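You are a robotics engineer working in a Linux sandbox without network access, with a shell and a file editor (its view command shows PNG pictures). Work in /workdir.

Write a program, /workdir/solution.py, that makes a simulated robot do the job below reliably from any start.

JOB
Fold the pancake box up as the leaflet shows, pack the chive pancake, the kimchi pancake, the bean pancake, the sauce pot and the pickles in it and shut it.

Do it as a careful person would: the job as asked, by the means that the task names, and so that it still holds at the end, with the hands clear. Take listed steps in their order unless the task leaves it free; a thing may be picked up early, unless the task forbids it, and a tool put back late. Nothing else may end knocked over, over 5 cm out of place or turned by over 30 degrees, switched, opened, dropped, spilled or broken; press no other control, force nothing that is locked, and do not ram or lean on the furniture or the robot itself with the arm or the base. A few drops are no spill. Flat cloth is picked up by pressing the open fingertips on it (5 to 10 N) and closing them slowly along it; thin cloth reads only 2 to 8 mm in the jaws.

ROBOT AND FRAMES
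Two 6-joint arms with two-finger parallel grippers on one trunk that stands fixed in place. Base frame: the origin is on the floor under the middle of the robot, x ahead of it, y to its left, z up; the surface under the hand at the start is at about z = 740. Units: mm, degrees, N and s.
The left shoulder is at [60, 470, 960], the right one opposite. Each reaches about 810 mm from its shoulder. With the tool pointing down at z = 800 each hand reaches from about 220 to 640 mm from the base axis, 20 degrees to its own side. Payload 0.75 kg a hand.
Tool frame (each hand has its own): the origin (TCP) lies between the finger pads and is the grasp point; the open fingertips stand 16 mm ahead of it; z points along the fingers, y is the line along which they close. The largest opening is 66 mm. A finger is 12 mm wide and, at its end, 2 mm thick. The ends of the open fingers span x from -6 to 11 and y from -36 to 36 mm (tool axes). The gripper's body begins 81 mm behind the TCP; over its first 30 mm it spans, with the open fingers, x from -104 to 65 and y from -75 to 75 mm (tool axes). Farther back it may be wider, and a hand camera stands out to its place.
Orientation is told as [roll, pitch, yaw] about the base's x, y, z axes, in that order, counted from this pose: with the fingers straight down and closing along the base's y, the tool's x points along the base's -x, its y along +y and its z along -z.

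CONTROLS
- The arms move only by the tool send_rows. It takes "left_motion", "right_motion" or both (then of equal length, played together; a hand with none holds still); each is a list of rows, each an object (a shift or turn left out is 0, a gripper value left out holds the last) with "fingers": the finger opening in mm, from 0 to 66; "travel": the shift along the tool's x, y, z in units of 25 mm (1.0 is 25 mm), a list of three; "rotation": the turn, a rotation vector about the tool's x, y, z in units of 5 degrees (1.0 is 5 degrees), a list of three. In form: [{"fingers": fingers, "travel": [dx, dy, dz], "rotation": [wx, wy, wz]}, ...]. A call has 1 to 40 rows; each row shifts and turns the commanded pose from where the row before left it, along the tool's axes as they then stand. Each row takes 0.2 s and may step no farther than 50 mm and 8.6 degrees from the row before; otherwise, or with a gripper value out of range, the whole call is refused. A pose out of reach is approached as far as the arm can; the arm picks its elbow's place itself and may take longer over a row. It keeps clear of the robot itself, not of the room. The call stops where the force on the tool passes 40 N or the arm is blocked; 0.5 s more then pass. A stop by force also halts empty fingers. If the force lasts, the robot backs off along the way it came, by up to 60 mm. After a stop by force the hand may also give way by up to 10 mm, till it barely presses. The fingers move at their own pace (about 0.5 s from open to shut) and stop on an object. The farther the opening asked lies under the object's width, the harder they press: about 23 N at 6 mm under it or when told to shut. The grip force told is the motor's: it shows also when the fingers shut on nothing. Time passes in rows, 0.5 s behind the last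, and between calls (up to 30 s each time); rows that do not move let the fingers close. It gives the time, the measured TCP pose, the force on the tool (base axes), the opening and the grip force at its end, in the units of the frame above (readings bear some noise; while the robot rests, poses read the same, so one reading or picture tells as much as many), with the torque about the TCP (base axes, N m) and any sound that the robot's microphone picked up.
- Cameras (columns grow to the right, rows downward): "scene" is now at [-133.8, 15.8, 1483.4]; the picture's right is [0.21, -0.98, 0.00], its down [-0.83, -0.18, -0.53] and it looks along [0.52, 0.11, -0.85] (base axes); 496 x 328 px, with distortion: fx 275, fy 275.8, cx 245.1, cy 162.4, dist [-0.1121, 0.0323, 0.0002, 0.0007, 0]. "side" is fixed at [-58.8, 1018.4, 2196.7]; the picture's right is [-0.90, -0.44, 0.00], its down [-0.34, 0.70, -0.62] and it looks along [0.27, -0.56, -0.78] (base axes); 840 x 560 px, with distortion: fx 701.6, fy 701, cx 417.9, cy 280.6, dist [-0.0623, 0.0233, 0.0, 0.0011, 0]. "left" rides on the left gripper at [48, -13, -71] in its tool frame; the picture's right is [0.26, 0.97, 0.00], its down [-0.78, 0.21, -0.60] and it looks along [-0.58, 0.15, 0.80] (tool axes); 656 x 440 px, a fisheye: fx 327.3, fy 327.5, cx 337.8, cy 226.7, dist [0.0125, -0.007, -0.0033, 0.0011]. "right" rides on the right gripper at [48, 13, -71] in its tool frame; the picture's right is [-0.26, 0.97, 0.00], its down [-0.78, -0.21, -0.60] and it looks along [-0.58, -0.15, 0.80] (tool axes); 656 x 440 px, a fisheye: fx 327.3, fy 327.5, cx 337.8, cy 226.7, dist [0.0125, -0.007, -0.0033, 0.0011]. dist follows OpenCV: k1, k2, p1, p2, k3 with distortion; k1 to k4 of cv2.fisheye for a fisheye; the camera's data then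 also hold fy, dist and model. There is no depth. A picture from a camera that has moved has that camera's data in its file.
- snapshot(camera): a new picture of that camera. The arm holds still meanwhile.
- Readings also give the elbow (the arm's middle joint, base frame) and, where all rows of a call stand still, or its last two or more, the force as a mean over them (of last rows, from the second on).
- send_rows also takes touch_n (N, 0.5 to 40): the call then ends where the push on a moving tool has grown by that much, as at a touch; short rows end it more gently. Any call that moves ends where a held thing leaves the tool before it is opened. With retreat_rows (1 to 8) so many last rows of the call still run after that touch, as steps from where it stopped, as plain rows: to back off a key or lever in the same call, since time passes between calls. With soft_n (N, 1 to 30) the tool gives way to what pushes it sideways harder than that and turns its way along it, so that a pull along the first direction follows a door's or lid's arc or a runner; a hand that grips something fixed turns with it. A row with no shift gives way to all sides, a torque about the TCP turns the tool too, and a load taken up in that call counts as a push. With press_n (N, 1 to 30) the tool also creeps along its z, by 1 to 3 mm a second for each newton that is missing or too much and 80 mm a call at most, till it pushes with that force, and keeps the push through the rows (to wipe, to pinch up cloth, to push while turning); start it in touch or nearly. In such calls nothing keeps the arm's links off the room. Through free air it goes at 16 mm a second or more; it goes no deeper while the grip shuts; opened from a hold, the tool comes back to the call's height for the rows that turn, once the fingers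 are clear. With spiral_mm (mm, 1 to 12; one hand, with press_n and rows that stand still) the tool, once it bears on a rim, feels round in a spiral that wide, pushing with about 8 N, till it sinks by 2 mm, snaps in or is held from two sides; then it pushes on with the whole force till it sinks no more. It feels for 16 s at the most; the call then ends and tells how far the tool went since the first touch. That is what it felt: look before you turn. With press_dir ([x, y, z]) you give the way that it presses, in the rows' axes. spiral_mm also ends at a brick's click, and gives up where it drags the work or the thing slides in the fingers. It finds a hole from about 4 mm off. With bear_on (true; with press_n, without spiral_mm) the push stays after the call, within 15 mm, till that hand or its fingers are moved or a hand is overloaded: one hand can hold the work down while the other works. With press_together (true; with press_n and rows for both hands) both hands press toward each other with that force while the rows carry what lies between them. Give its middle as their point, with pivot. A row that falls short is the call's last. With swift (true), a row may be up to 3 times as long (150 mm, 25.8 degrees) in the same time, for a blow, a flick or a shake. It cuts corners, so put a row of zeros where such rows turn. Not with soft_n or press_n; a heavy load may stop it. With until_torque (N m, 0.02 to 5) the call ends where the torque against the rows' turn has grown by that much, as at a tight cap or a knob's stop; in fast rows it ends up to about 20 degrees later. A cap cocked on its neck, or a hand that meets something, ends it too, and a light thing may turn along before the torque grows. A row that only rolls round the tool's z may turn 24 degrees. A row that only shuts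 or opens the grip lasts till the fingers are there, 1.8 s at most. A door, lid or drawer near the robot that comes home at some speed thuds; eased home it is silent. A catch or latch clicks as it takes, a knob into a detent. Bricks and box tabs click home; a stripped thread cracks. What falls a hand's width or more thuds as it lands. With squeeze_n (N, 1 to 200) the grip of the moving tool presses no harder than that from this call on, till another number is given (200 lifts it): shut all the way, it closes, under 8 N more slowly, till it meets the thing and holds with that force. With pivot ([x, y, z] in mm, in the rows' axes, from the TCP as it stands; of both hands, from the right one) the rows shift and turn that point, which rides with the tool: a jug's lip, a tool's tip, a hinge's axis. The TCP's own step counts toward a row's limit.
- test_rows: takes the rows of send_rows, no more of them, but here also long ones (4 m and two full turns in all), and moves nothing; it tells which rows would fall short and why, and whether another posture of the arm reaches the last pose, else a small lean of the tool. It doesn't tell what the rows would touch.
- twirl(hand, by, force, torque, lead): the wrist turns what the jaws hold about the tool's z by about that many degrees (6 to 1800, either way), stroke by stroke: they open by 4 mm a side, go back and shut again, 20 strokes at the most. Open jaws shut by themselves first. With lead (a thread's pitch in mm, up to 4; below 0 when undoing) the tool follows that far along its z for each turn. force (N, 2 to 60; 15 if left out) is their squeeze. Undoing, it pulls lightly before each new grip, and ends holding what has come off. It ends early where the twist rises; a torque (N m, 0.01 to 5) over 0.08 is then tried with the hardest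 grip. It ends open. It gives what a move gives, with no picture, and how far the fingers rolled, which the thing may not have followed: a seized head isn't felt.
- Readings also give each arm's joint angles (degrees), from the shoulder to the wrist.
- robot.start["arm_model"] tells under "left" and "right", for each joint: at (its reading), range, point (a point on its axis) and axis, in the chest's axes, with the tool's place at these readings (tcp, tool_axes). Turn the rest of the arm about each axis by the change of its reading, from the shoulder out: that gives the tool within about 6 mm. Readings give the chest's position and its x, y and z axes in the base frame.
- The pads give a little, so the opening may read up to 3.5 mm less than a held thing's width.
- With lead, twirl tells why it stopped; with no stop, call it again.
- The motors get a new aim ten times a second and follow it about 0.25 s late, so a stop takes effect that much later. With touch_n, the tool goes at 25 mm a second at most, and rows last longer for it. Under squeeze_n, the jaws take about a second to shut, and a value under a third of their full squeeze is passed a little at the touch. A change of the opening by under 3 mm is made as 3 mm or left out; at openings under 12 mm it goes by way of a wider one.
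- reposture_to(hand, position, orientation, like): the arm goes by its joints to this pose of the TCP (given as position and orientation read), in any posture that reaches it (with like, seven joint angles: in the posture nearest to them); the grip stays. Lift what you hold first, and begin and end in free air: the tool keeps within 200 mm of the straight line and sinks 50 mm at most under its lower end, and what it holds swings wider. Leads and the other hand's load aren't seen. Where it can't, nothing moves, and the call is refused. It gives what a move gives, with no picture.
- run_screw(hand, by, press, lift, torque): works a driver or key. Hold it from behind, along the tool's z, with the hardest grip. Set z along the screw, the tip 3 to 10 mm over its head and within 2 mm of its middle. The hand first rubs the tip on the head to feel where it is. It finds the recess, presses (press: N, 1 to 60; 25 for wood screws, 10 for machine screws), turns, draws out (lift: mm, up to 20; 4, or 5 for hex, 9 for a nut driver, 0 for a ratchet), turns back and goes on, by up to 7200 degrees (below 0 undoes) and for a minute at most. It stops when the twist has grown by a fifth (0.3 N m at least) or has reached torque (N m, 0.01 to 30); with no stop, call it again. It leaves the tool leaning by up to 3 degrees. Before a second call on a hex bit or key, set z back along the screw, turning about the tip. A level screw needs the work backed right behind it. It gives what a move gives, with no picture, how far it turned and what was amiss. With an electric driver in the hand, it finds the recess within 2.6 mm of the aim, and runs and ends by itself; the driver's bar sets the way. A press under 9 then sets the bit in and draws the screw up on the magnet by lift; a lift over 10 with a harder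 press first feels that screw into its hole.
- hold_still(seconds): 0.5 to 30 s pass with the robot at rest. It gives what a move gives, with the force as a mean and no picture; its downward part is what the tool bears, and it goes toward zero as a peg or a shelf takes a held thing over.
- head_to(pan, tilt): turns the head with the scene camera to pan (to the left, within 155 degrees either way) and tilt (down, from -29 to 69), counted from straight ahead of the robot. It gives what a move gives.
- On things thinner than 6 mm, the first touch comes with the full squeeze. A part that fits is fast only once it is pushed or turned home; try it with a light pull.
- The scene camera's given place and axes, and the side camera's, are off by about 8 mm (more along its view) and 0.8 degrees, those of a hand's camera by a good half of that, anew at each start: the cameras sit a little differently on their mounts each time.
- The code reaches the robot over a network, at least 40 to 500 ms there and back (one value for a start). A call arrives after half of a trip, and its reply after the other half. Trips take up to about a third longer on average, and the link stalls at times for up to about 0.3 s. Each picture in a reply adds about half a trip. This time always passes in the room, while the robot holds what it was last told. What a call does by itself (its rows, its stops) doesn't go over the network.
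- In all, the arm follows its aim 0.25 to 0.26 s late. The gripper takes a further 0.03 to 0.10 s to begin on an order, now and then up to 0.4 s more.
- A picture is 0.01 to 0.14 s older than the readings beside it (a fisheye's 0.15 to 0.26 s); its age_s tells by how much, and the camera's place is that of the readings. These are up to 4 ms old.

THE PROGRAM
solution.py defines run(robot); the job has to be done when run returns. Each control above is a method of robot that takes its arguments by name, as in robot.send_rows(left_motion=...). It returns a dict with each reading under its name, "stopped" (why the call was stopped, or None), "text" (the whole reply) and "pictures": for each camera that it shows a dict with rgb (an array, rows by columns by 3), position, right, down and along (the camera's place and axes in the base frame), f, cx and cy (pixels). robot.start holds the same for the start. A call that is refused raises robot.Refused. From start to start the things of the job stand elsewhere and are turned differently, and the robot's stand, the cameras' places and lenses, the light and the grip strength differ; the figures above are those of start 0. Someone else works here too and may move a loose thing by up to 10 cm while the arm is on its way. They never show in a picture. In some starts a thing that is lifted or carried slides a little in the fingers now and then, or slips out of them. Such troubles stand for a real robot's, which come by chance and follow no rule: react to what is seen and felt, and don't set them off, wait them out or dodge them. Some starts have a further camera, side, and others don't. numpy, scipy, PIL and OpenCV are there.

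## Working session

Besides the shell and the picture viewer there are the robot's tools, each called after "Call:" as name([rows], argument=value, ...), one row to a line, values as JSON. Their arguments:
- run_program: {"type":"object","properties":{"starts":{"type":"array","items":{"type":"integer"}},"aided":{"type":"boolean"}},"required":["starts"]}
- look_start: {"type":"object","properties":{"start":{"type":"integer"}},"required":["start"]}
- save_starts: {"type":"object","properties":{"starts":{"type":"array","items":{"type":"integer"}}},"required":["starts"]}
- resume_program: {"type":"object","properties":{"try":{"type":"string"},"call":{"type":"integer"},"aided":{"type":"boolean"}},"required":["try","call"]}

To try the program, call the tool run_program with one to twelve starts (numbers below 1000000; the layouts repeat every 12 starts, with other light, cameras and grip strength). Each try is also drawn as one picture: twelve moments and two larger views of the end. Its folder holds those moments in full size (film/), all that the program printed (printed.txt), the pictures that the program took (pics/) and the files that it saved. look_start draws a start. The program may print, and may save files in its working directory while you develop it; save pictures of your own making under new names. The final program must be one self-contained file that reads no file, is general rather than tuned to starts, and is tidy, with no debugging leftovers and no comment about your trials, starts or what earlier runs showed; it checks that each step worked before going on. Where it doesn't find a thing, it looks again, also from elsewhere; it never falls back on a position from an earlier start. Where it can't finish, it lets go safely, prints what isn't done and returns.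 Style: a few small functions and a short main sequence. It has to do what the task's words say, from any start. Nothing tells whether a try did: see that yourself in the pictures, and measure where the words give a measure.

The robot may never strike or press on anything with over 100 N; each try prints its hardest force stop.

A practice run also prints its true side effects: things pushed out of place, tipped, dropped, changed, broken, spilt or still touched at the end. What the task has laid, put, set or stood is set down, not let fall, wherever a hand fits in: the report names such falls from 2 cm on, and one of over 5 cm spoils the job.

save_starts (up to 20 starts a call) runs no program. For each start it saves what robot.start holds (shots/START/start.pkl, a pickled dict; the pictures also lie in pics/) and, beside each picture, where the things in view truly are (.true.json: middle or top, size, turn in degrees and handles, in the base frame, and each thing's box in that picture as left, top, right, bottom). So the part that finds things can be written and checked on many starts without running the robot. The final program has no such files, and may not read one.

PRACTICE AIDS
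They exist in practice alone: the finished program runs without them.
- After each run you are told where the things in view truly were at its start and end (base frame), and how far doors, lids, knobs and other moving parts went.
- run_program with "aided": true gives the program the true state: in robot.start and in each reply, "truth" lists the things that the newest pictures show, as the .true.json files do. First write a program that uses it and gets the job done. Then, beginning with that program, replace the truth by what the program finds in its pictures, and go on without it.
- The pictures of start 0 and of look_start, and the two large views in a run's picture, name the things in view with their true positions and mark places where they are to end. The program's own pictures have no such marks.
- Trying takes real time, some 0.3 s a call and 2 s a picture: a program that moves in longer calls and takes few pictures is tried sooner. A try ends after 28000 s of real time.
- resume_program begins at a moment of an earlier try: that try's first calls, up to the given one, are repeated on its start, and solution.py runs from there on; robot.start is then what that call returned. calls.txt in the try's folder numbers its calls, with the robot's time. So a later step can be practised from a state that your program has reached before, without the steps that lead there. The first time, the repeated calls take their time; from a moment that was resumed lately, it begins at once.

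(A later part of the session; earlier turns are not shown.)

Call:
run_program(starts=[132,133,134,135,136,137,138,139,140,141,142,143], aided=true)

```text
start 132: the program ran to its end; ended at 159 s after 88 calls; force stops 0; side effects: none; picture: runs/053_start132/film.png
truly, at the start (base frame, mm): pancake box middle [394.0, 90.0, 741.0], turned 166.0 degrees; chive pancake middle [299.0, 345.0, 748.0], turned -34.0 degrees; pancake box inside top [394.0, 88.0, 743.0], turned 166.0 degrees; kimchi pancake middle [505.0, 437.0, 748.0], turned 110.0 degrees; bean pancake middle [571.0, 309.0, 748.0], turned 143.0 degrees; sauce pot middle [379.0, -353.0, 752.0], turned -25.0 degrees; pickles middle [524.0, -291.0, 752.0], turned -49.0 degrees; pancake box right lid wing middle [224.0, -115.0, 741.0], turned to 0.0 degrees (shut 90.0, open 0.0); pancake box right back ear middle [243.0, 3.0, 741.0], turned to 0.0 degrees (shut 90.0, open 0.0); pancake box lid middle [337.0, -140.0, 741.0], turned to 0.0 degrees (shut 90.0, open 0.0); pancake box back wall middle [365.0, -28.0, 741.0], turned to -0.0 degrees (shut 90.0, open 0.0); pancake box lid flap middle [310.0, -247.0, 741.0], turned to 0.0 degrees (shut 90.0, open 0.0); pancake box right side middle [272.0, 120.0, 741.0], turned to 0.0 degrees (shut 90.0, open 0.0); pancake box left lid wing middle [448.0, -171.0, 741.0], turned to 0.0 degrees (shut 90.0, open 0.0); pancake box left back ear middle [487.0, -58.0, 741.0], turned to 0.0 degrees (shut 90.0, open 0.0); pancake box right front ear middle [302.0, 239.0, 741.0], turned to -0.0 degrees (shut 90.0, open 0.0)
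truly, at the end (base frame, mm): pancake box middle [394.0, 90.0, 741.0], turned 166.0 degrees; chive pancake middle [299.0, 345.0, 748.0], turned -34.0 degrees; pancake box inside top [394.0, 88.0, 743.0], turned 166.0 degrees; kimchi pancake middle [505.0, 437.0, 748.0], turned 110.0 degrees; bean pancake middle [571.0, 309.0, 748.0], turned 143.0 degrees; sauce pot middle [379.0, -353.0, 752.0], turned -25.0 degrees; pickles middle [524.0, -291.0, 752.0], turned -49.0 degrees; pancake box right side middle [272.0, 120.0, 741.0], turned to 0.0 degrees (shut 90.0, open 0.0); pancake box lid middle [337.0, -140.0, 741.0], turned to 0.0 degrees (shut 90.0, open 0.0); pancake box right lid wing middle [224.0, -115.0, 741.0], turned to 0.0 degrees (shut 90.0, open 0.0); pancake box right front ear middle [302.0, 239.0, 741.0], turned to -0.0 degrees (shut 90.0, open 0.0); pancake box lid flap middle [310.0, -247.0, 741.0], turned to 0.0 degrees (shut 90.0, open 0.0); pancake box front wall middle [424.0, 207.0, 741.0], turned to -0.0 degrees (shut 90.0, open 0.0); pancake box back wall middle [365.0, -28.0, 741.0], turned to -0.0 degrees (shut 90.0, open 0.0); pancake box right back ear middle [243.0, 3.0, 741.0], turned to 0.0 degrees (shut 90.0, open 0.0); pancake box left lid wing middle [448.0, -171.0, 741.0], turned to 0.0 degrees (shut 90.0, open 0.0)
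truly, parts that move: pancake box right lid wing turns from 90 (shut) to 0 (open) degrees: 0 at the start, 0 to 0 on the way, 0 at the end; pancake box right back ear turns from 90 (shut) to 0 (open) degrees: 0 at the start, 0 to 0 on the way, 0 at the end; pancake box lid turns from 90 (shut) to 0 (open) degrees: 0 at the start, 0 to 0 on the way, 0 at the end; pancake box back wall turns from 90 (shut) to 0 (open) degrees: -0 at the start, -0 to -0 on the way, -0 at the end; pancake box lid flap turns from 90 (shut) to 0 (open) degrees: 0 at the start, 0 to 0 on the way, 0 at the end; pancake box right side turns from 90 (shut) to 0 (open) degrees: 0 at the start, 0 to 0 on the way, 0 at the end; pancake box left lid wing turns from 90 (shut) to 0 (open) degrees: 0 at the start, 0 to 0 on the way, 0 at the end; pancake box left back ear turns from 90 (shut) to 0 (open) degrees: 0 at the start, 0 to 0 on the way, 0 at the end
start TROUBLE the hands' pictures of the box do not agree

start 133: the program ran to its end; ended at 1686 s after 712 calls; force stops 0; side effects: none; picture: runs/053_start133/film.png
truly, at the start (base frame, mm): pancake box middle [412.0, 68.0, 741.0], turned 172.0 degrees; chive pancake middle [338.0, 377.0, 748.0], turned -147.0 degrees; pancake box inside top [412.0, 67.0, 743.0], turned 172.0 degrees; kimchi pancake middle [484.0, 424.0, 748.0], turned 104.0 degrees; bean pancake middle [608.0, 409.0, 748.0], turned -103.0 degrees; sauce pot middle [339.0, -385.0, 752.0], turned 118.0 degrees; pickles middle [462.0, -364.0, 752.0], turned -18.0 degrees; pancake box wall top middle [433.0, 215.0, 741.0], turned to -0.0 degrees (shut 90.0, open 0.0); pancake box inner wall middle [437.0, 242.0, 741.0], turned to 0.0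 degrees (shut 90.0, open 0.0); pancake box front wall middle [429.0, 188.0, 741.0], turned to -0.0 degrees (shut 90.0, open 0.0); pancake box right front ear middle [305.0, 208.0, 741.0], turned to -0.0 degrees (shut 90.0, open 0.0); pancake box right side middle [287.0, 87.0, 741.0], turned to 0.0 degrees (shut 90.0, open 0.0); pancake box left front ear middle [554.0, 171.0, 741.0], turned to -0.0 degrees (shut 90.0, open 0.0); pancake box lid middle [377.0, -165.0, 741.0], turned to 0.0 degrees (shut 90.0, open 0.0); pancake box back wall middle [394.0, -51.0, 741.0], turned to -0.0 degrees (shut 90.0, open 0.0); pancake box right lid wing middle [262.0, -152.0, 741.0], turned to 0.0 degrees (shut 90.0, open 0.0)
truly, at the end (base frame, mm): pancake box middle [402.0, -1.0, 741.0], turned 180.0 degrees; chive pancake middle [445.0, 29.0, 751.0], turned 90.0 degrees; pancake box inside top [402.0, -3.0, 743.0], turned 180.0 degrees; kimchi pancake middle [356.0, 29.0, 751.0], turned 90.0 degrees; bean pancake middle [580.0, 408.0, 748.0], turned -104.0 degrees; sauce pot middle [358.0, -515.0, 752.0], turned 88.0 degrees; pickles middle [484.0, -421.0, 752.0], turned -18.0 degrees; pancake box lid flap middle [401.0, -284.0, 891.0], turned to 58.4 degrees (shut 90.0, open 0.0); pancake box right lid wing middle [306.0, -205.0, 832.0], turned to 96.3 degrees (shut 90.0, open 0.0); pancake box lid middle [401.0, -215.0, 815.0], turned to 17.8 degrees (shut 90.0, open 0.0); pancake box left lid wing middle [496.0, -206.0, 832.0], turned to 97.9 degrees (shut 90.0, open 0.0); pancake box leaflet middle [720.0, 128.0, 873.0], turned -89.0 degrees; pancake box left front ear middle [474.0, 92.0, 765.0], turned to 89.6 degrees (shut 90.0, open 0.0); pancake box back wall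 middle [401.0, -120.0, 750.0], turned to 20.4 degrees (shut 90.0, open 0.0); pancake box wall top middle [402.0, 92.0, 789.0], turned to 91.1 degrees (shut 90.0, open 0.0); pancake box right back ear middle [327.0, -93.0, 765.0], turned to 92.5 degrees (shut 90.0, open 0.0)
truly, parts that move: pancake box wall top turns from 90 (shut) to 0 (open) degrees: -0 at the start, -0 to 97.7 on the way, 91.1 at the end; pancake box inner wall turns from 90 (shut) to 0 (open) degrees: 0 at the start, 0 to 109.3 on the way, 88 at the end; pancake box front wall turns from 90 (shut) to 0 (open) degrees: -0 at the start, -0 to 90 on the way, 89.4 at the end; pancake box right front ear turns from 90 (shut) to 0 (open) degrees: -0 at the start, -46.2 to 141.9 on the way, 89.6 at the end; pancake box right side turns from 90 (shut) to 0 (open) degrees: 0 at the start, 0 to 151.1 on the way, 90 at the end; pancake box left front ear turns from 90 (shut) to 0 (open) degrees: -0 at the start, -71.5 to 147.2 on the way, 89.6 at the end; pancake box lid turns from 90 (shut) to 0 (open) degrees: 0 at the start, 0 to 18.6 on the way, 17.8 at the end; pancake box back wall turns from 90 (shut) to 0 (open) degrees: -0 at the start, -0 to 68.3 on the way, 20.4 at the end
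bean TROUBLE the bean pancake does not get into the box

start 134: the program ran to its end; ended at 1416 s after 641 calls; force stops 0; side effects: jeon kimchi broken; jeon bean broken; jeon bean was dropped, not set down; bean pancake was let fall 7 cm into its place; picture: runs/053_start134/film.png
truly, at the start (base frame, mm): pancake box middle [401.0, 91.0, 741.0], turned 151.0 degrees; chive pancake middle [344.0, 363.0, 748.0], turned 100.0 degrees; pancake box inside top [400.0, 89.0, 743.0], turned 151.0 degrees; kimchi pancake middle [463.0, 398.0, 748.0], turned 125.0 degrees; bean pancake middle [577.0, 325.0, 748.0], turned 36.0 degrees; sauce pot middle [457.0, -281.0, 752.0], turned -26.0 degrees; pickles middle [509.0, -423.0, 752.0], turned -104.0 degrees; pancake box front wall middle [460.0, 196.0, 741.0], turned to -0.0 degrees (shut 90.0, open 0.0); pancake box wall top middle [473.0, 220.0, 741.0], turned to -0.0 degrees (shut 90.0, open 0.0); pancake box inner wall middle [487.0, 244.0, 741.0], turned to 0.0 degrees (shut 90.0, open 0.0); pancake box right front ear middle [351.0, 259.0, 741.0], turned to -0.0 degrees (shut 90.0, open 0.0); pancake box right side middle [291.0, 152.0, 741.0], turned to 0.0 degrees (shut 90.0, open 0.0); pancake box left front ear middle [570.0, 136.0, 741.0], turned to -0.0 degrees (shut 90.0, open 0.0); pancake box lid middle [286.0, -116.0, 741.0], turned to 0.0 degrees (shut 90.0, open 0.0); pancake box back wall middle [342.0, -15.0, 741.0], turned to -0.0 degrees (shut 90.0, open 0.0); pancake box right lid wing middle [183.0, -62.0, 741.0], turned to 0.0 degrees (shut 90.0, open 0.0)
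truly, at the end (base frame, mm): pancake box middle [402.0, -5.0, 741.0], turned -180.0 degrees; chive pancake middle [447.0, 23.0, 751.0], turned 90.0 degrees; pancake box inside top [402.0, -7.0, 743.0], turned -180.0 degrees; kimchi pancake middle [360.0, 25.0, 751.0], turned 90.0 degrees; bean pancake middle [589.0, 318.0, 748.0], turned 42.0 degrees; sauce pot middle [589.0, -402.0, 752.0], turned -46.0 degrees; pickles middle [509.0, -423.0, 752.0], turned -104.0 degrees; pancake box lid flap middle [404.0, -295.0, 883.0], turned to 57.9 degrees (shut 90.0, open 0.0); pancake box right lid wing middle [309.0, -214.0, 827.0], turned to 99.2 degrees (shut 90.0, open 0.0); pancake box left front ear middle [473.0, 89.0, 765.0], turned to 89.6 degrees (shut 90.0, open 0.0); pancake box lid middle [403.0, -222.0, 810.0], turned to 17.2 degrees (shut 90.0, open 0.0); pancake box left lid wing middle [498.0, -213.0, 827.0], turned to 97.0 degrees (shut 90.0, open 0.0); pancake box wall top middle [402.0, 88.0, 789.0], turned to 91.9 degrees (shut 90.0, open 0.0); pancake box front wall middle [402.0, 92.0, 766.0], turned to 89.4 degrees (shut 90.0, open 0.0); pancake box inner wall middle [402.0, 85.0, 766.0], turned to 87.3 degrees (shut 90.0, open 0.0); pancake box leaflet middle [736.0, 14.0, 873.0], turned -89.0 degrees
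truly, parts that move: pancake box front wall turns from 90 (shut) to 0 (open) degrees: -0 at the start, -0 to 90.7 on the way, 89.4 at the end; pancake box wall top turns from 90 (shut) to 0 (open) degrees: -0 at the start, -0 to 97.9 on the way, 91.9 at the end; pancake box inner wall turns from 90 (shut) to 0 (open) degrees: 0 at the start, 0 to 109.4 on the way, 87.3 at the end; pancake box right front ear turns from 90 (shut) to 0 (open) degrees: -0 at the start, -65.5 to 145.4 on the way, 89.6 at the end; pancake box right side turns from 90 (shut) to 0 (open) degrees: 0 at the start, 0 to 156.8 on the way, 91.5 at the end; pancake box left front ear turns from 90 (shut) to 0 (open) degrees: -0 at the start, -71.1 to 152.4 on the way, 89.6 at the end; pancake box lid turns from 90 (shut) to 0 (open) degrees: 0 at the start, 0 to 20.3 on the way, 17.2 at the end; pancake box back wall turns from 90 (shut) to 0 (open) degrees: -0 at the start, -0 to 70.4 on the way, 18.3 at the end
bean TROUBLE the bean pancake does not get into the box

start 135: the program ran to its end; ended at 1418 s after 651 calls; force stops 0; side effects: none; picture: runs/053_start135/film.png
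truly, at the start (base frame, mm): pancake box middle [418.0, 6.0, 741.0], turned 163.0 degrees; chive pancake middle [301.0, 305.0, 748.0], turned 146.0 degrees; pancake box inside top [418.0, 5.0, 743.0], turned 163.0 degrees; kimchi pancake middle [561.0, 275.0, 748.0], turned -29.0 degrees; bean pancake middle [443.0, 357.0, 748.0], turned -170.0 degrees; sauce pot middle [567.0, -487.0, 752.0], turned -56.0 degrees; pickles middle [318.0, -473.0, 752.0], turned 46.0 degrees; pancake box right front ear middle [335.0, 160.0, 741.0], turned to -0.0 degrees (shut 90.0, open 0.0); pancake box lid middle [349.0, -219.0, 741.0], turned to 0.0 degrees (shut 90.0, open 0.0); pancake box wall top middle [462.0, 148.0, 741.0], turned to -0.0 degrees (shut 90.0, open 0.0); pancake box front wall middle [454.0, 122.0, 741.0], turned to -0.0 degrees (shut 90.0, open 0.0); pancake box inner wall middle [470.0, 174.0, 741.0], turned to 0.0 degrees (shut 90.0, open 0.0); pancake box back wall middle [383.0, -109.0, 741.0], turned to -0.0 degrees (shut 90.0, open 0.0); pancake box left lid wing middle [458.0, -257.0, 741.0], turned to 0.0 degrees (shut 90.0, open 0.0); pancake box right lid wing middle [237.0, -188.0, 741.0], turned to 0.0 degrees (shut 90.0, open 0.0); pancake box right side middle [298.0, 44.0, 741.0], turned to 0.0 degrees (shut 90.0, open 0.0)
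truly, at the end (base frame, mm): pancake box middle [393.0, -5.0, 741.0], turned 180.0 degrees; chive pancake middle [436.0, 22.0, 751.0], turned 90.0 degrees; pancake box inside top [393.0, -7.0, 743.0], turned 180.0 degrees; kimchi pancake middle [350.0, 25.0, 751.0], turned -91.0 degrees; bean pancake middle [437.0, 359.0, 748.0], turned -173.0 degrees; sauce pot middle [567.0, -487.0, 752.0], turned -56.0 degrees; pickles middle [346.0, -521.0, 752.0], turned 35.0 degrees; pancake box lid flap middle [392.0, -299.0, 877.0], turned to 58.3 degrees (shut 90.0, open 0.0); pancake box right lid wing middle [297.0, -216.0, 824.0], turned to 96.1 degrees (shut 90.0, open 0.0); pancake box lid middle [392.0, -224.0, 806.0], turned to 18.0 degrees (shut 90.0, open 0.0); pancake box left lid wing middle [488.0, -217.0, 824.0], turned to 92.9 degrees (shut 90.0, open 0.0); pancake box wall top middle [393.0, 88.0, 789.0], turned to 91.1 degrees (shut 90.0, open 0.0); pancake box front wall middle [393.0, 91.0, 766.0], turned to 89.4 degrees (shut 90.0, open 0.0); pancake box inner wall middle [393.0, 84.0, 766.0], turned to 88.0 degrees (shut 90.0, open 0.0); pancake box left front ear middle [465.0, 88.0, 765.0], turned to 89.6 degrees (shut 90.0, open 0.0); pancake box right front ear middle [321.0, 88.0, 765.0], turned to 89.6 degrees (shut 90.0, open 0.0)
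truly, parts that move: pancake box right front ear turns from 90 (shut) to 0 (open) degrees: -0 at the start, -56.8 to 143.9 on the way, 89.6 at the end; pancake box lid turns from 90 (shut) to 0 (open) degrees: 0 at the start, 0 to 22.3 on the way, 18 at the end; pancake box wall top turns from 90 (shut) to 0 (open) degrees: -0 at the start, -0 to 97.7 on the way, 91.1 at the end; pancake box front wall turns from 90 (shut) to 0 (open) degrees: -0 at the start, -0 to 90 on the way, 89.4 at the end; pancake box inner wall turns from 90 (shut) to 0 (open) degrees: 0 at the start, 0 to 109.3 on the way, 88 at the end; pancake box back wall turns from 90 (shut) to 0 (open) degrees: -0 at the start, -0 to 67.6 on the way, 16.2 at the end; pancake box left lid wing turns from 90 (shut) to 0 (open) degrees: 0 at the start, -1.2 to 163.3 on the way, 92.9 at the end; pancake box right lid wing turns from 90 (shut) to 0 (open) degrees: 0 at the start, 0 to 163.3 on the way, 96.1 at the end
bean TROUBLE the bean pancake does not get into the box

start 136: the program ran to its end; ended at 1722 s after 655 calls; force stops 0; side effects: none; picture: runs/053_start136/film.png
truly, at the start (base frame, mm): pancake box middle [432.0, 58.0, 741.0], turned 158.0 degrees; chive pancake middle [303.0, 391.0, 748.0], turned -132.0 degrees; pancake box inside top [432.0, 57.0, 743.0], turned 158.0 degrees; kimchi pancake middle [638.0, 428.0, 748.0], turned 130.0 degrees; bean pancake middle [585.0, 309.0, 748.0], turned 130.0 degrees; sauce pot middle [565.0, -389.0, 752.0], turned -25.0 degrees; pickles middle [435.0, -371.0, 752.0], turned -60.0 degrees; pancake box back wall middle [388.0, -54.0, 741.0], turned to -0.0 degrees (shut 90.0, open 0.0); pancake box lid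 middle [345.0, -161.0, 741.0], turned to 0.0 degrees (shut 90.0, open 0.0); pancake box right back ear middle [271.0, -7.0, 741.0], turned to 0.0 degrees (shut 90.0, open 0.0); pancake box right front ear middle [361.0, 218.0, 741.0], turned to -0.0 degrees (shut 90.0, open 0.0); pancake box right lid wing middle [236.0, -121.0, 741.0], turned to 0.0 degrees (shut 90.0, open 0.0); pancake box right side middle [316.0, 105.0, 741.0], turned to 0.0 degrees (shut 90.0, open 0.0); pancake box front wall middle [477.0, 170.0, 741.0], turned to -0.0 degrees (shut 90.0, open 0.0); pancake box left back ear middle [504.0, -100.0, 741.0], turned to 0.0 degrees (shut 90.0, open 0.0); pancake box wall top middle [488.0, 196.0, 741.0], turned to -0.0 degrees (shut 90.0, open 0.0)
truly, at the end (base frame, mm): pancake box middle [393.0, 7.0, 741.0], turned -178.0 degrees; chive pancake middle [435.0, 39.0, 751.0], turned 92.0 degrees; pancake box inside top [393.0, 6.0, 743.0], turned -178.0 degrees; kimchi pancake middle [347.0, 37.0, 751.0], turned 92.0 degrees; bean pancake middle [395.0, -39.0, 751.0], turned 64.0 degrees; sauce pot middle [452.0, -37.0, 755.0], turned 16.0 degrees; pickles middle [338.0, -43.0, 755.0], turned 61.0 degrees; pancake box wall top middle [390.0, 101.0, 789.0], turned to 91.9 degrees (shut 90.0, open 0.0); pancake box front wall middle [390.0, 104.0, 766.0], turned to 89.4 degrees (shut 90.0, open 0.0); pancake box inner wall middle [390.0, 97.0, 766.0], turned to 87.8 degrees (shut 90.0, open 0.0); pancake box lid flap middle [390.0, 93.0, 767.0], turned to 85.6 degrees (shut 90.0, open 0.0); pancake box right front ear middle [317.0, 99.0, 766.0], turned to 89.6 degrees (shut 90.0, open 0.0); pancake box left front ear middle [462.0, 103.0,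 766.0], turned to 89.6 degrees (shut 90.0, open 0.0); pancake box lid middle [393.0, 0.0, 788.0], turned to 93.5 degrees (shut 90.0, open 0.0); pancake box right lid wing middle [297.0, 0.0, 769.0], turned to 93.2 degrees (shut 90.0, open 0.0); pancake box right side middle [291.0, 4.0, 766.0], turned to 89.5 degrees (shut 90.0, open 0.0)
truly, parts that move: pancake box back wall turns from 90 (shut) to 0 (open) degrees: -0 at the start, -0 to 90.6 on the way, 87.4 at the end; pancake box lid turns from 90 (shut) to 0 (open) degrees: 0 at the start, 0 to 93.5 on the way, 93.5 at the end; pancake box right back ear turns from 90 (shut) to 0 (open) degrees: 0 at the start, -57.1 to 160.1 on the way, 89.4 at the end; pancake box right front ear turns from 90 (shut) to 0 (open) degrees: -0 at the start, -57.1 to 149.6 on the way, 89.6 at the end; pancake box right lid wing turns from 90 (shut) to 0 (open) degrees: 0 at the start, 0 to 163.2 on the way, 93.2 at the end; pancake box right side turns from 90 (shut) to 0 (open) degrees: 0 at the start, 0 to 154.2 on the way, 89.5 at the end; pancake box front wall turns from 90 (shut) to 0 (open) degrees: -0 at the start, -0 to 90.6 on the way, 89.4 at the end; pancake box left back ear turns from 90 (shut) to 0 (open) degrees: 0 at the start, -68.9 to 166 on the way, 89.4 at the end
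shut TROUBLE the lid does not stay down

start 137: the program ran to its end; ended at 1522 s after 679 calls; force stops 0; side effects: none; picture: runs/053_start137/film.png
truly, at the start (base frame, mm): pancake box middle [456.0, 66.0, 741.0], turned 172.0 degrees; chive pancake middle [299.0, 294.0, 748.0], turned -92.0 degrees; pancake box inside top [456.0, 64.0, 743.0], turned 172.0 degrees; kimchi pancake middle [375.0, 423.0, 748.0], turned 53.0 degrees; bean pancake middle [636.0, 299.0, 748.0], turned -131.0 degrees; sauce pot middle [422.0, -376.0, 752.0], turned -51.0 degrees; pickles middle [496.0, -473.0, 752.0], turned -131.0 degrees; pancake box right front ear middle [350.0, 205.0, 741.0], turned to -0.0 degrees (shut 90.0, open 0.0); pancake box front wall middle [474.0, 185.0, 741.0], turned to -0.0 degrees (shut 90.0, open 0.0); pancake box right side middle [332.0, 84.0, 741.0], turned to 0.0 degrees (shut 90.0, open 0.0); pancake box wall top middle [478.0, 212.0, 741.0], turned to -0.0 degrees (shut 90.0, open 0.0); pancake box inner wall middle [482.0, 239.0, 741.0], turned to 0.0 degrees (shut 90.0, open 0.0); pancake box right back ear middle [314.0, -35.0, 741.0], turned to 0.0 degrees (shut 90.0, open 0.0); pancake box left front ear middle [598.0, 168.0, 741.0], turned to -0.0 degrees (shut 90.0, open 0.0); pancake box right lid wing middle [306.0, -154.0, 741.0], turned to 0.0 degrees (shut 90.0, open 0.0); pancake box back wall middle [438.0, -54.0, 741.0], turned to -0.0 degrees (shut 90.0, open 0.0)
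truly, at the end (base frame, mm): pancake box middle [395.0, -7.0, 741.0], turned -180.0 degrees; chive pancake middle [438.0, 26.0, 751.0], turned -90.0 degrees; pancake box inside top [395.0, -9.0, 743.0], turned -180.0 degrees; kimchi pancake middle [352.0, 24.0, 751.0], turned -90.0 degrees; bean pancake middle [589.0, 312.0, 748.0], turned -133.0 degrees; sauce pot middle [427.0, -519.0, 752.0], turned -71.0 degrees; pickles middle [496.0, -473.0, 752.0], turned -131.0 degrees; pancake box lid flap middle [397.0, -291.0, 889.0], turned to 59.2 degrees (shut 90.0, open 0.0); pancake box right lid wing middle [301.0, -213.0, 830.0], turned to 95.6 degrees (shut 90.0, open 0.0); pancake box lid middle [396.0, -221.0, 813.0], turned to 18.2 degrees (shut 90.0, open 0.0); pancake box left lid wing middle [491.0, -212.0, 830.0], turned to 96.2 degrees (shut 90.0, open 0.0); pancake box left front ear middle [466.0, 87.0, 765.0], turned to 89.6 degrees (shut 90.0, open 0.0); pancake box wall top middle [394.0, 87.0, 789.0], turned to 91.6 degrees (shut 90.0, open 0.0); pancake box front wall middle [394.0, 90.0, 766.0], turned to 89.4 degrees (shut 90.0, open 0.0); pancake box inner wall middle [394.0, 83.0, 766.0], turned to 87.6 degrees (shut 90.0, open 0.0); pancake box left side middle [496.0, -6.0, 766.0], turned to 91.5 degrees (shut 90.0, open 0.0)
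truly, parts that move: pancake box right front ear turns from 90 (shut) to 0 (open) degrees: -0 at the start, -69.5 to 138.2 on the way, 89.6 at the end; pancake box front wall turns from 90 (shut) to 0 (open) degrees: -0 at the start, -0 to 89.9 on the way, 89.4 at the end; pancake box right side turns from 90 (shut) to 0 (open) degrees: 0 at the start, 0 to 158 on the way, 91.5 at the end; pancake box wall top turns from 90 (shut) to 0 (open) degrees: -0 at the start, -0 to 98 on the way, 91.6 at the end; pancake box inner wall turns from 90 (shut) to 0 (open) degrees: 0 at the start, 0 to 109.1 on the way, 87.6 at the end; pancake box right back ear turns from 90 (shut) to 0 (open) degrees: 0 at the start, -69.5 to 160.9 on the way, 92.5 at the end; pancake box left front ear turns from 90 (shut) to 0 (open) degrees: -0 at the start, -72.3 to 150.6 on the way, 89.6 at the end; pancake box right lid wing turns from 90 (shut) to 0 (open) degrees: 0 at the start, 0 to 162.4 on the way, 95.6 at the end
bean TROUBLE the bean pancake does not get into the box

start 138: the program ran to its end; ended at 1375 s after 652 calls; force stops 0; side effects: none; picture: runs/053_start138/film.png
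truly, at the start (base frame, mm): pancake box middle [439.0, -37.0, 741.0], turned -179.0 degrees; chive pancake middle [373.0, 353.0, 748.0], turned 89.0 degrees; pancake box inside top [439.0, -39.0, 743.0], turned -179.0 degrees; kimchi pancake middle [587.0, 312.0, 748.0], turned -93.0 degrees; bean pancake middle [402.0, 227.0, 748.0], turned 66.0 degrees; sauce pot middle [362.0, -502.0, 752.0], turned -61.0 degrees; pickles middle [431.0, -602.0, 752.0], turned -143.0 degrees; pancake box right lid wing middle [326.0, -278.0, 741.0], turned to 0.0 degrees (shut 90.0, open 0.0); pancake box right back ear middle [315.0, -159.0, 741.0], turned to 0.0 degrees (shut 90.0, open 0.0); pancake box back wall middle [440.0, -158.0, 741.0], turned to -0.0 degrees (shut 90.0, open 0.0); pancake box lid middle [442.0, -273.0, 741.0], turned to 0.0 degrees (shut 90.0, open 0.0); pancake box right side middle [313.0, -39.0, 741.0], turned to 0.0 degrees (shut 90.0, open 0.0); pancake box lid flap middle [444.0, -384.0, 741.0], turned to 0.0 degrees (shut 90.0, open 0.0); pancake box right front ear middle [311.0, 83.0, 741.0], turned to -0.0 degrees (shut 90.0, open 0.0); pancake box left lid wing middle [558.0, -275.0, 741.0], turned to 0.0 degrees (shut 90.0, open 0.0); pancake box left back ear middle [566.0, -156.0, 741.0], turned to 0.0 degrees (shut 90.0, open 0.0)
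truly, at the end (base frame, mm): pancake box middle [394.0, -7.0, 741.0], turned 180.0 degrees; chive pancake middle [438.0, 23.0, 751.0], turned 90.0 degrees; pancake box inside top [394.0, -9.0, 743.0], turned 180.0 degrees; kimchi pancake middle [349.0, 23.0, 751.0], turned -90.0 degrees; bean pancake middle [461.0, 263.0, 748.0], turned 69.0 degrees; sauce pot middle [367.0, -520.0, 752.0], turned -61.0 degrees; pickles middle [431.0, -602.0, 752.0], turned -143.0 degrees; pancake box lid flap middle [393.0, -303.0, 874.0], turned to 58.1 degrees (shut 90.0, open 0.0); pancake box wall top middle [394.0, 86.0, 789.0], turned to 91.5 degrees (shut 90.0, open 0.0); pancake box left front ear middle [465.0, 86.0, 765.0], turned to 89.6 degrees (shut 90.0, open 0.0); pancake box front wall middle [394.0, 90.0, 766.0], turned to 89.4 degrees (shut 90.0, open 0.0); pancake box inner wall middle [394.0, 82.0, 766.0], turned to 87.6 degrees (shut 90.0, open 0.0); pancake box right front ear middle [321.0, 86.0, 765.0], turned to 89.6 degrees (shut 90.0, open 0.0); pancake box right lid wing middle [299.0, -219.0, 821.0], turned to 96.7 degrees (shut 90.0, open 0.0); pancake box lid middle [393.0, -227.0, 804.0], turned to 18.3 degrees (shut 90.0, open 0.0); pancake box left lid wing middle [488.0, -220.0, 821.0], turned to 96.4 degrees (shut 90.0, open 0.0)
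truly, parts that move: pancake box right lid wing turns from 90 (shut) to 0 (open) degrees: 0 at the start, 0 to 164.6 on the way, 96.7 at the end; pancake box right back ear turns from 90 (shut) to 0 (open) degrees: 0 at the start, -49.8 to 161.2 on the way, 92.4 at the end; pancake box back wall turns from 90 (shut) to 0 (open) degrees: -0 at the start, -0 to 68 on the way, 14.9 at the end; pancake box lid turns from 90 (shut) to 0 (open) degrees: 0 at the start, 0 to 19.6 on the way, 18.3 at the end; pancake box right side turns from 90 (shut) to 0 (open) degrees: 0 at the start, 0 to 152.2 on the way, 90.1 at the end; pancake box lid flap turns from 90 (shut) to 0 (open) degrees: 0 at the start, -5.8 to 113.2 on the way, 58.1 at the end; pancake box right front ear turns from 90 (shut) to 0 (open) degrees: -0 at the start, -49.9 to 145.8 on the way, 89.6 at the end; pancake box left lid wing turns from 90 (shut) to 0 (open) degrees: 0 at the start, -0.8 to 164.6 on the way, 96.4 at the end
bean TROUBLE the bean pancake does not get into the box

start 139: the program ran to its end; ended at 1624 s after 674 calls; force stops 0; side effects: none; picture: runs/053_start139/film.png
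truly, at the start (base frame, mm): pancake box middle [477.0, -37.0, 741.0], turned 20.0 degrees; chive pancake middle [349.0, 373.0, 748.0], turned -29.0 degrees; pancake box inside top [476.0, -35.0, 743.0], turned 20.0 degrees; kimchi pancake middle [580.0, 500.0, 748.0], turned -153.0 degrees; bean pancake middle [636.0, 223.0, 748.0], turned -170.0 degrees; sauce pot middle [712.0, -292.0, 752.0], turned 151.0 degrees; pickles middle [528.0, -303.0, 752.0], turned 162.0 degrees; pancake box left side middle [359.0, -80.0, 741.0], turned to 0.0 degrees (shut 90.0, open 0.0); pancake box lid flap middle [356.0, 289.0, 741.0], turned to 0.0 degrees (shut 90.0, open 0.0); pancake box lid middle [395.0, 185.0, 741.0], turned to 0.0 degrees (shut 90.0, open 0.0); pancake box left front ear middle [401.0, -195.0, 741.0], turned to -0.0 degrees (shut 90.0, open 0.0); pancake box right lid wing middle [502.0, 228.0, 741.0], turned to 0.0 degrees (shut 90.0, open 0.0); pancake box left lid wing middle [285.0, 148.0, 741.0], turned to 0.0 degrees (shut 90.0, open 0.0); pancake box left back ear middle [317.0, 32.0, 741.0], turned to 0.0 degrees (shut 90.0, open 0.0); pancake box back wall middle [435.0, 77.0, 741.0], turned to -0.0 degrees (shut 90.0, open 0.0); pancake box front wall middle [519.0, -150.0, 741.0], turned to -0.0 degrees (shut 90.0, open 0.0)
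truly, at the end (base frame, mm): pancake box middle [399.0, -5.0, 741.0], turned 0.0 degrees; chive pancake middle [443.0, 27.0, 751.0], turned -90.0 degrees; kimchi pancake middle [354.0, 29.0, 751.0], turned 89.0 degrees; bean pancake middle [400.0, -49.0, 751.0], turned 116.0 degrees; sauce pot middle [458.0, -50.0, 755.0], turned -180.0 degrees; pickles middle [342.0, -49.0, 755.0], turned -88.0 degrees; pancake box wall top middle [398.0, -98.0, 789.0], turned to 91.9 degrees (shut 90.0, open 0.0); pancake box lid flap middle [399.0, -90.0, 769.0], turned to 86.9 degrees (shut 90.0, open 0.0); pancake box front wall middle [398.0, -102.0, 766.0], turned to 89.4 degrees (shut 90.0, open 0.0); pancake box inner wall middle [399.0, -95.0, 766.0], turned to 87.2 degrees (shut 90.0, open 0.0); pancake box left front ear middle [326.0, -98.0, 766.0], turned to 89.6 degrees (shut 90.0, open 0.0); pancake box right front ear middle [471.0, -99.0, 766.0], turned to 89.6 degrees (shut 90.0, open 0.0); pancake box lid middle [399.0, 2.0, 789.0], turned to 92.7 degrees (shut 90.0, open 0.0); pancake box left lid wing middle [304.0, 0.0, 771.0], turned to 96.6 degrees (shut 90.0, open 0.0); pancake box left side middle [297.0, -4.0, 766.0], turned to 89.5 degrees (shut 90.0, open 0.0); pancake box right lid wing middle [492.0, -2.0, 771.0], turned to 101.1 degrees (shut 90.0, open 0.0)
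truly, parts that move: pancake box left side turns from 90 (shut) to 0 (open) degrees: 0 at the start, 0 to 152.6 on the way, 89.5 at the end; pancake box lid flap turns from 90 (shut) to 0 (open) degrees: 0 at the start, -10 to 113.9 on the way, 86.9 at the end; pancake box lid turns from 90 (shut) to 0 (open) degrees: 0 at the start, 0 to 92.7 on the way, 92.7 at the end; pancake box left front ear turns from 90 (shut) to 0 (open) degrees: -0 at the start, -51.5 to 139.4 on the way, 89.6 at the end; pancake box right lid wing turns from 90 (shut) to 0 (open) degrees: 0 at the start, 0 to 172 on the way, 101.1 at the end; pancake box left lid wing turns from 90 (shut) to 0 (open) degrees: 0 at the start, 0 to 164.8 on the way, 96.6 at the end; pancake box left back ear turns from 90 (shut) to 0 (open) degrees: 0 at the start, -51.4 to 165.7 on the way, 89.4 at the end; pancake box back wall turns from 90 (shut) to 0 (open) degrees: -0 at the start, -0 to 90.7 on the way, 87.4 at the end

start 140: the program ran to its end; ended at 1340 s after 621 calls; force stops 0; side effects: jeon bean broken; picture: runs/053_start140/film.png
truly, at the start (base frame, mm): pancake box middle [432.0, 35.0, 741.0], turned 169.0 degrees; chive pancake middle [370.0, 399.0, 748.0], turned 118.0 degrees; pancake box inside top [432.0, 34.0, 743.0], turned 169.0 degrees; kimchi pancake middle [689.0, 287.0, 748.0], turned 85.0 degrees; bean pancake middle [307.0, 266.0, 748.0], turned 117.0 degrees; sauce pot middle [383.0, -554.0, 752.0], turned 65.0 degrees; pickles middle [558.0, -542.0, 752.0], turned -23.0 degrees; pancake box right front ear middle [332.0, 179.0, 741.0], turned to -0.0 degrees (shut 90.0, open 0.0); pancake box wall top middle [460.0, 181.0, 741.0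], turned to -0.0 degrees (shut 90.0, open 0.0); pancake box front wall middle [455.0, 154.0, 741.0], turned to -0.0 degrees (shut 90.0, open 0.0); pancake box inner wall middle [465.0, 207.0, 741.0], turned to 0.0 degrees (shut 90.0, open 0.0); pancake box right side middle [309.0, 59.0, 741.0], turned to 0.0 degrees (shut 90.0, open 0.0); pancake box right back ear middle [286.0, -59.0, 741.0], turned to 0.0 degrees (shut 90.0, open 0.0); pancake box right lid wing middle [274.0, -178.0, 741.0], turned to 0.0 degrees (shut 90.0, open 0.0); pancake box left front ear middle [579.0, 132.0, 741.0], turned to -0.0 degrees (shut 90.0, open 0.0); pancake box back wall middle [410.0, -83.0, 741.0], turned to -0.0 degrees (shut 90.0, open 0.0)
truly, at the end (base frame, mm): pancake box middle [392.0, -3.0, 741.0], turned -179.0 degrees; chive pancake middle [438.0, 27.0, 751.0], turned 92.0 degrees; pancake box inside top [392.0, -5.0, 743.0], turned -179.0 degrees; kimchi pancake middle [347.0, 28.0, 751.0], turned 91.0 degrees; bean pancake middle [310.0, 264.0, 748.0], turned 119.0 degrees; sauce pot middle [383.0, -554.0, 752.0], turned 65.0 degrees; pickles middle [558.0, -542.0, 752.0], turned -23.0 degrees; pancake box lid flap middle [400.0, -284.0, 894.0], turned to 58.3 degrees (shut 90.0, open 0.0); pancake box right front ear middle [318.0, 89.0, 765.0], turned to 89.6 degrees (shut 90.0, open 0.0); pancake box wall top middle [390.0, 91.0, 789.0], turned to 91.8 degrees (shut 90.0, open 0.0); pancake box front wall middle [390.0, 94.0, 766.0], turned to 89.4 degrees (shut 90.0, open 0.0); pancake box inner wall middle [390.0, 87.0, 766.0], turned to 87.4 degrees (shut 90.0, open 0.0); pancake box right lid wing middle [302.0, -209.0, 833.0], turned to 94.2 degrees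 (shut 90.0, open 0.0); pancake box left front ear middle [462.0, 92.0, 765.0], turned to 89.6 degrees (shut 90.0, open 0.0); pancake box lid middle [398.0, -215.0, 817.0], turned to 17.6 degrees (shut 90.0, open 0.0); pancake box left lid wing middle [496.0, -204.0, 833.0], turned to 87.1 degrees (shut 90.0, open 0.0)
truly, parts that move: pancake box right front ear turns from 90 (shut) to 0 (open) degrees: -0 at the start, -64.9 to 141 on the way, 89.6 at the end; pancake box wall top turns from 90 (shut) to 0 (open) degrees: -0 at the start, -0 to 97.8 on the way, 91.8 at the end; pancake box front wall turns from 90 (shut) to 0 (open) degrees: -0 at the start, -0 to 90 on the way, 89.4 at the end; pancake box inner wall turns from 90 (shut) to 0 (open) degrees: 0 at the start, 0 to 109.6 on the way, 87.4 at the end; pancake box right side turns from 90 (shut) to 0 (open) degrees: 0 at the start, 0 to 156.6 on the way, 91.5 at the end; pancake box right back ear turns from 90 (shut) to 0 (open) degrees: 0 at the start, -64.9 to 163.6 on the way, 93.6 at the end; pancake box right lid wing turns from 90 (shut) to 0 (open) degrees: 0 at the start, 0 to 163.3 on the way, 94.2 at the end; pancake box left front ear turns from 90 (shut) to 0 (open) degrees: -0 at the start, -70.2 to 147.4 on the way, 89.6 at the end
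bean TROUBLE the bean pancake does not get into the box

start 141: the program ran to its end; ended at 1477 s after 642 calls; force stops 0; side effects: none; picture: runs/053_start141/film.png
truly, at the start (base frame, mm): pancake box middle [436.0, -33.0, 741.0], turned -178.0 degrees; chive pancake middle [446.0, 453.0, 748.0], turned 38.0 degrees; pancake box inside top [436.0, -35.0, 743.0], turned -178.0 degrees; kimchi pancake middle [381.0, 316.0, 748.0], turned -70.0 degrees; bean pancake middle [661.0, 312.0, 748.0], turned -113.0 degrees; sauce pot middle [383.0, -463.0, 752.0], turned 18.0 degrees; pickles middle [627.0, -411.0, 752.0], turned -41.0 degrees; pancake box inner wall middle [431.0, 142.0, 741.0], turned to 0.0 degrees (shut 90.0, open 0.0); pancake box wall top middle [432.0, 115.0, 741.0], turned to -0.0 degrees (shut 90.0, open 0.0); pancake box front wall middle [433.0, 88.0, 741.0], turned to -0.0 degrees (shut 90.0, open 0.0); pancake box right front ear middle [307.0, 86.0, 741.0], turned to -0.0 degrees (shut 90.0, open 0.0); pancake box right back ear middle [314.0, -157.0, 741.0], turned to 0.0 degrees (shut 90.0, open 0.0); pancake box right side middle [311.0, -36.0, 741.0], turned to 0.0 degrees (shut 90.0, open 0.0); pancake box back wall middle [440.0, -154.0, 741.0], turned to -0.0 degrees (shut 90.0, open 0.0); pancake box left front ear middle [558.0, 93.0, 741.0], turned to -0.0 degrees (shut 90.0, open 0.0); pancake box right lid wing middle [327.0, -276.0, 741.0], turned to 0.0 degrees (shut 90.0, open 0.0)
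truly, at the end (base frame, mm): pancake box middle [396.0, -2.0, 741.0], turned -180.0 degrees; chive pancake middle [439.0, 30.0, 751.0], turned -89.0 degrees; pancake box inside top [396.0, -4.0, 743.0], turned -180.0 degrees; kimchi pancake middle [351.0, 28.0, 751.0], turned -89.0 degrees; bean pancake middle [590.0, 318.0, 748.0], turned -118.0 degrees; sauce pot middle [383.0, -510.0, 752.0], turned 7.0 degrees; pickles middle [627.0, -411.0, 752.0], turned -41.0 degrees; pancake box lid flap middle [397.0, -293.0, 883.0], turned to 58.6 degrees (shut 90.0, open 0.0); pancake box right lid wing middle [302.0, -211.0, 828.0], turned to 96.7 degrees (shut 90.0, open 0.0); pancake box lid middle [397.0, -219.0, 811.0], turned to 13.8 degrees (shut 90.0, open 0.0); pancake box left front ear middle [467.0, 92.0, 765.0], turned to 89.6 degrees (shut 90.0, open 0.0); pancake box left lid wing middle [491.0, -210.0, 828.0], turned to 97.7 degrees (shut 90.0, open 0.0); pancake box wall top middle [395.0, 91.0, 789.0], turned to 91.1 degrees (shut 90.0, open 0.0); pancake box front wall middle [395.0, 95.0, 766.0], turned to 89.4 degrees (shut 90.0, open 0.0); pancake box inner wall middle [395.0, 88.0, 766.0], turned to 88.1 degrees (shut 90.0, open 0.0); pancake box left side middle [496.0, -2.0, 766.0], turned to 91.5 degrees (shut 90.0, open 0.0)
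truly, parts that move: pancake box inner wall turns from 90 (shut) to 0 (open) degrees: 0 at the start, 0 to 109.9 on the way, 88.1 at the end; pancake box wall top turns from 90 (shut) to 0 (open) degrees: -0 at the start, -0 to 97.5 on the way, 91.1 at the end; pancake box front wall turns from 90 (shut) to 0 (open) degrees: -0 at the start, -0 to 90.6 on the way, 89.4 at the end; pancake box right front ear turns from 90 (shut) to 0 (open) degrees: -0 at the start, -56.9 to 141.8 on the way, 89.6 at the end; pancake box right back ear turns from 90 (shut) to 0 (open) degrees: 0 at the start, -56.9 to 163.1 on the way, 93.9 at the end; pancake box right side turns from 90 (shut) to 0 (open) degrees: 0 at the start, 0 to 154.3 on the way, 90 at the end; pancake box back wall turns from 90 (shut) to 0 (open) degrees: -0 at the start, -0 to 76 on the way, 21 at the end; pancake box left front ear turns from 90 (shut) to 0 (open) degrees: -0 at the start, -70.6 to 153.3 on the way, 89.6 at the end
bean TROUBLE the bean pancake does not get into the box

start 142: the program ran to its end; ended at 778 s after 349 calls; force stops 1, the hardest at 40 N; side effects: none; picture: runs/053_start142/film.png
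truly, at the start (base frame, mm): pancake box middle [453.0, -8.0, 741.0], turned 16.0 degrees; chive pancake middle [312.0, 405.0, 748.0], turned -102.0 degrees; pancake box inside top [452.0, -6.0, 743.0], turned 16.0 degrees; kimchi pancake middle [444.0, 514.0, 748.0], turned 45.0 degrees; bean pancake middle [661.0, 292.0, 748.0], turned -160.0 degrees; sauce pot middle [323.0, -331.0, 752.0], turned 71.0 degrees; pickles middle [537.0, -418.0, 752.0], turned 75.0 degrees; pancake box left front ear middle [365.0, -160.0, 741.0], turned to -0.0 degrees (shut 90.0, open 0.0); pancake box left lid wing middle [276.0, 191.0, 741.0], turned to 0.0 degrees (shut 90.0, open 0.0); pancake box left back ear middle [299.0, 74.0, 741.0], turned to 0.0 degrees (shut 90.0, open 0.0); pancake box left side middle [332.0, -42.0, 741.0], turned to 0.0 degrees (shut 90.0, open 0.0); pancake box lid middle [389.0, 220.0, 741.0], turned to 0.0 degrees (shut 90.0, open 0.0); pancake box back wall middle [420.0, 108.0, 741.0], turned to -0.0 degrees (shut 90.0, open 0.0); pancake box front wall middle [485.0, -124.0, 741.0], turned to -0.0 degrees (shut 90.0, open 0.0); pancake box wall top middle [493.0, -150.0, 741.0], turned to -0.0 degrees (shut 90.0, open 0.0); pancake box inner wall middle [500.0, -176.0, 741.0], turned to 0.0 degrees (shut 90.0, open 0.0)
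truly, at the end (base frame, mm): pancake box middle [436.0, 1.0, 742.0], turned -63.0 degrees; chive pancake middle [330.0, 582.0, 748.0], turned 21.0 degrees; pancake box inside top [438.0, 2.0, 743.0], turned -63.0 degrees; kimchi pancake middle [459.0, 534.0, 748.0], turned 10.0 degrees; bean pancake middle [659.0, 313.0, 748.0], turned -157.0 degrees; sauce pot middle [323.0, -331.0, 752.0], turned 71.0 degrees; pickles middle [537.0, -418.0, 752.0], turned 75.0 degrees; pancake box left front ear middle [278.0, 52.0, 766.0], turned to -32.9 degrees (shut 90.0, open 0.0); pancake box wall top middle [304.0, -66.0, 742.0], turned to -0.0 degrees (shut 90.0, open 0.0); pancake box inner wall middle [280.0, -78.0, 742.0], turned to -0.0 degrees (shut 90.0, open 0.0); pancake box front wall middle [328.0, -54.0, 742.0], turned to 0.0 degrees (shut 90.0, open 0.0); pancake box left side middle [390.0, 91.0, 766.0], turned to 90.5 degrees (shut 90.0, open 0.0); pancake box right front ear middle [383.0, -165.0, 751.0], turned to -1.8 degrees (shut 90.0, open 0.0); pancake box left back ear middle [487.0, 157.0, 766.0], turned to -33.0 degrees (shut 90.0, open 0.0); pancake box right side middle [492.0, -109.0, 752.0], turned to 26.0 degrees (shut 90.0, open 0.0); pancake box right back ear middle [566.0, -58.0, 776.0], turned to 97.9 degrees (shut 90.0, open 0.0)
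truly, parts that move: pancake box left front ear turns from 90 (shut) to 0 (open) degrees: -0 at the start, -63 to -0 on the way, -32.9 at the end; pancake box left lid wing turns from 90 (shut) to 0 (open) degrees: 0 at the start, 0 to 0.1 on the way, 0 at the end; pancake box left back ear turns from 90 (shut) to 0 (open) degrees: 0 at the start, -62.9 to 0 on the way, -33 at the end; pancake box left side turns from 90 (shut) to 0 (open) degrees: 0 at the start, 0 to 156 on the way, 90.5 at the end; pancake box lid turns from 90 (shut) to 0 (open) degrees: 0 at the start, 0 to 0.2 on the way, 0 at the end; pancake box back wall turns from 90 (shut) to 0 (open) degrees: -0 at the start, -0.2 to -0 on the way, -0 at the end; pancake box front wall turns from 90 (shut) to 0 (open) degrees: -0 at the start, -0 to 0.1 on the way, 0 at the end; pancake box wall top turns from 90 (shut) to 0 (open) degrees: -0 at the start, -0 to -0 on the way, -0 at the end
bnear TROUBLE the box does not look as it should

start 143: the program ran to its end; ended at 1523 s after 673 calls; force stops 0; side effects: none; picture: runs/053_start143/film.png
truly, at the start (base frame, mm): pancake box middle [420.0, 123.0, 741.0], turned 157.0 degrees; chive pancake middle [607.0, 339.0, 748.0], turned -64.0 degrees; pancake box inside top [419.0, 121.0, 743.0], turned 157.0 degrees; kimchi pancake middle [329.0, 409.0, 748.0], turned 156.0 degrees; bean pancake middle [408.0, 524.0, 748.0], turned 130.0 degrees; sauce pot middle [317.0, -290.0, 752.0], turned -12.0 degrees; pickles middle [446.0, -356.0, 752.0], turned -110.0 degrees; pancake box right back ear middle [258.0, 60.0, 741.0], turned to 0.0 degrees (shut 90.0, open 0.0); pancake box right lid wing middle [221.0, -54.0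, 741.0], turned to 0.0 degrees (shut 90.0, open 0.0); pancake box back wall middle [373.0, 11.0, 741.0], turned to -0.0 degrees (shut 90.0, open 0.0); pancake box lid middle [329.0, -96.0, 741.0], turned to 0.0 degrees (shut 90.0, open 0.0); pancake box right side middle [304.0, 171.0, 741.0], turned to 0.0 degrees (shut 90.0, open 0.0); pancake box lid flap middle [287.0, -198.0, 741.0], turned to 0.0 degrees (shut 90.0, open 0.0); pancake box left lid wing middle [435.0, -143.0, 741.0], turned to 0.0 degrees (shut 90.0, open 0.0); pancake box left back ear middle [490.0, -36.0, 741.0], turned to 0.0 degrees (shut 90.0, open 0.0); pancake box right front ear middle [351.0, 284.0, 741.0], turned to -0.0 degrees (shut 90.0, open 0.0)
truly, at the end (base frame, mm): pancake box middle [389.0, 0.0, 741.0], turned 180.0 degrees; chive pancake middle [435.0, 30.0, 751.0], turned -90.0 degrees; pancake box inside top [389.0, -2.0, 743.0], turned 180.0 degrees; kimchi pancake middle [345.0, 29.0, 751.0], turned 90.0 degrees; bean pancake middle [389.0, -48.0, 751.0], turned 29.0 degrees; sauce pot middle [446.0, -47.0, 755.0], turned 7.0 degrees; pickles middle [332.0, -45.0, 755.0], turned 8.0 degrees; pancake box wall top middle [389.0, 93.0, 789.0], turned to 91.4 degrees (shut 90.0, open 0.0); pancake box lid flap middle [389.0, 85.0, 769.0], turned to 86.8 degrees (shut 90.0, open 0.0); pancake box front wall middle [389.0, 97.0, 766.0], turned to 89.4 degrees (shut 90.0, open 0.0); pancake box inner wall middle [389.0, 89.0, 766.0], turned to 87.8 degrees (shut 90.0, open 0.0); pancake box left front ear middle [461.0, 93.0, 765.0], turned to 89.6 degrees (shut 90.0, open 0.0); pancake box lid middle [389.0, -7.0, 789.0], turned to 92.8 degrees (shut 90.0, open 0.0);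 pancake box right lid wing middle [293.0, -4.0, 770.0], turned to 93.8 degrees (shut 90.0, open 0.0); pancake box right side middle [288.0, 0.0, 766.0], turned to 90.8 degrees (shut 90.0, open 0.0); pancake box left lid wing middle [486.0, -4.0, 770.0], turned to 91.9 degrees (shut 90.0, open 0.0)
truly, parts that move: pancake box right back ear turns from 90 (shut) to 0 (open) degrees: 0 at the start, -70.5 to 162.2 on the way, 89.5 at the end; pancake box right lid wing turns from 90 (shut) to 0 (open) degrees: 0 at the start, 0 to 163.8 on the way, 93.8 at the end; pancake box back wall turns from 90 (shut) to 0 (open) degrees: -0 at the start, -0 to 90.6 on the way, 87.4 at the end; pancake box lid turns from 90 (shut) to 0 (open) degrees: 0 at the start, 0 to 92.8 on the way, 92.8 at the end; pancake box right side turns from 90 (shut) to 0 (open) degrees: 0 at the start, 0 to 158.3 on the way, 90.8 at the end; pancake box lid flap turns from 90 (shut) to 0 (open) degrees: 0 at the start, -4.9 to 114.6 on the way, 86.8 at the end; pancake box left lid wing turns from 90 (shut) to 0 (open) degrees: 0 at the start, -0.1 to 159.8 on the way, 91.9 at the end; pancake box left back ear turns from 90 (shut) to 0 (open) degrees: 0 at the start, -68.4 to 168.6 on the way, 89.4 at the end
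```

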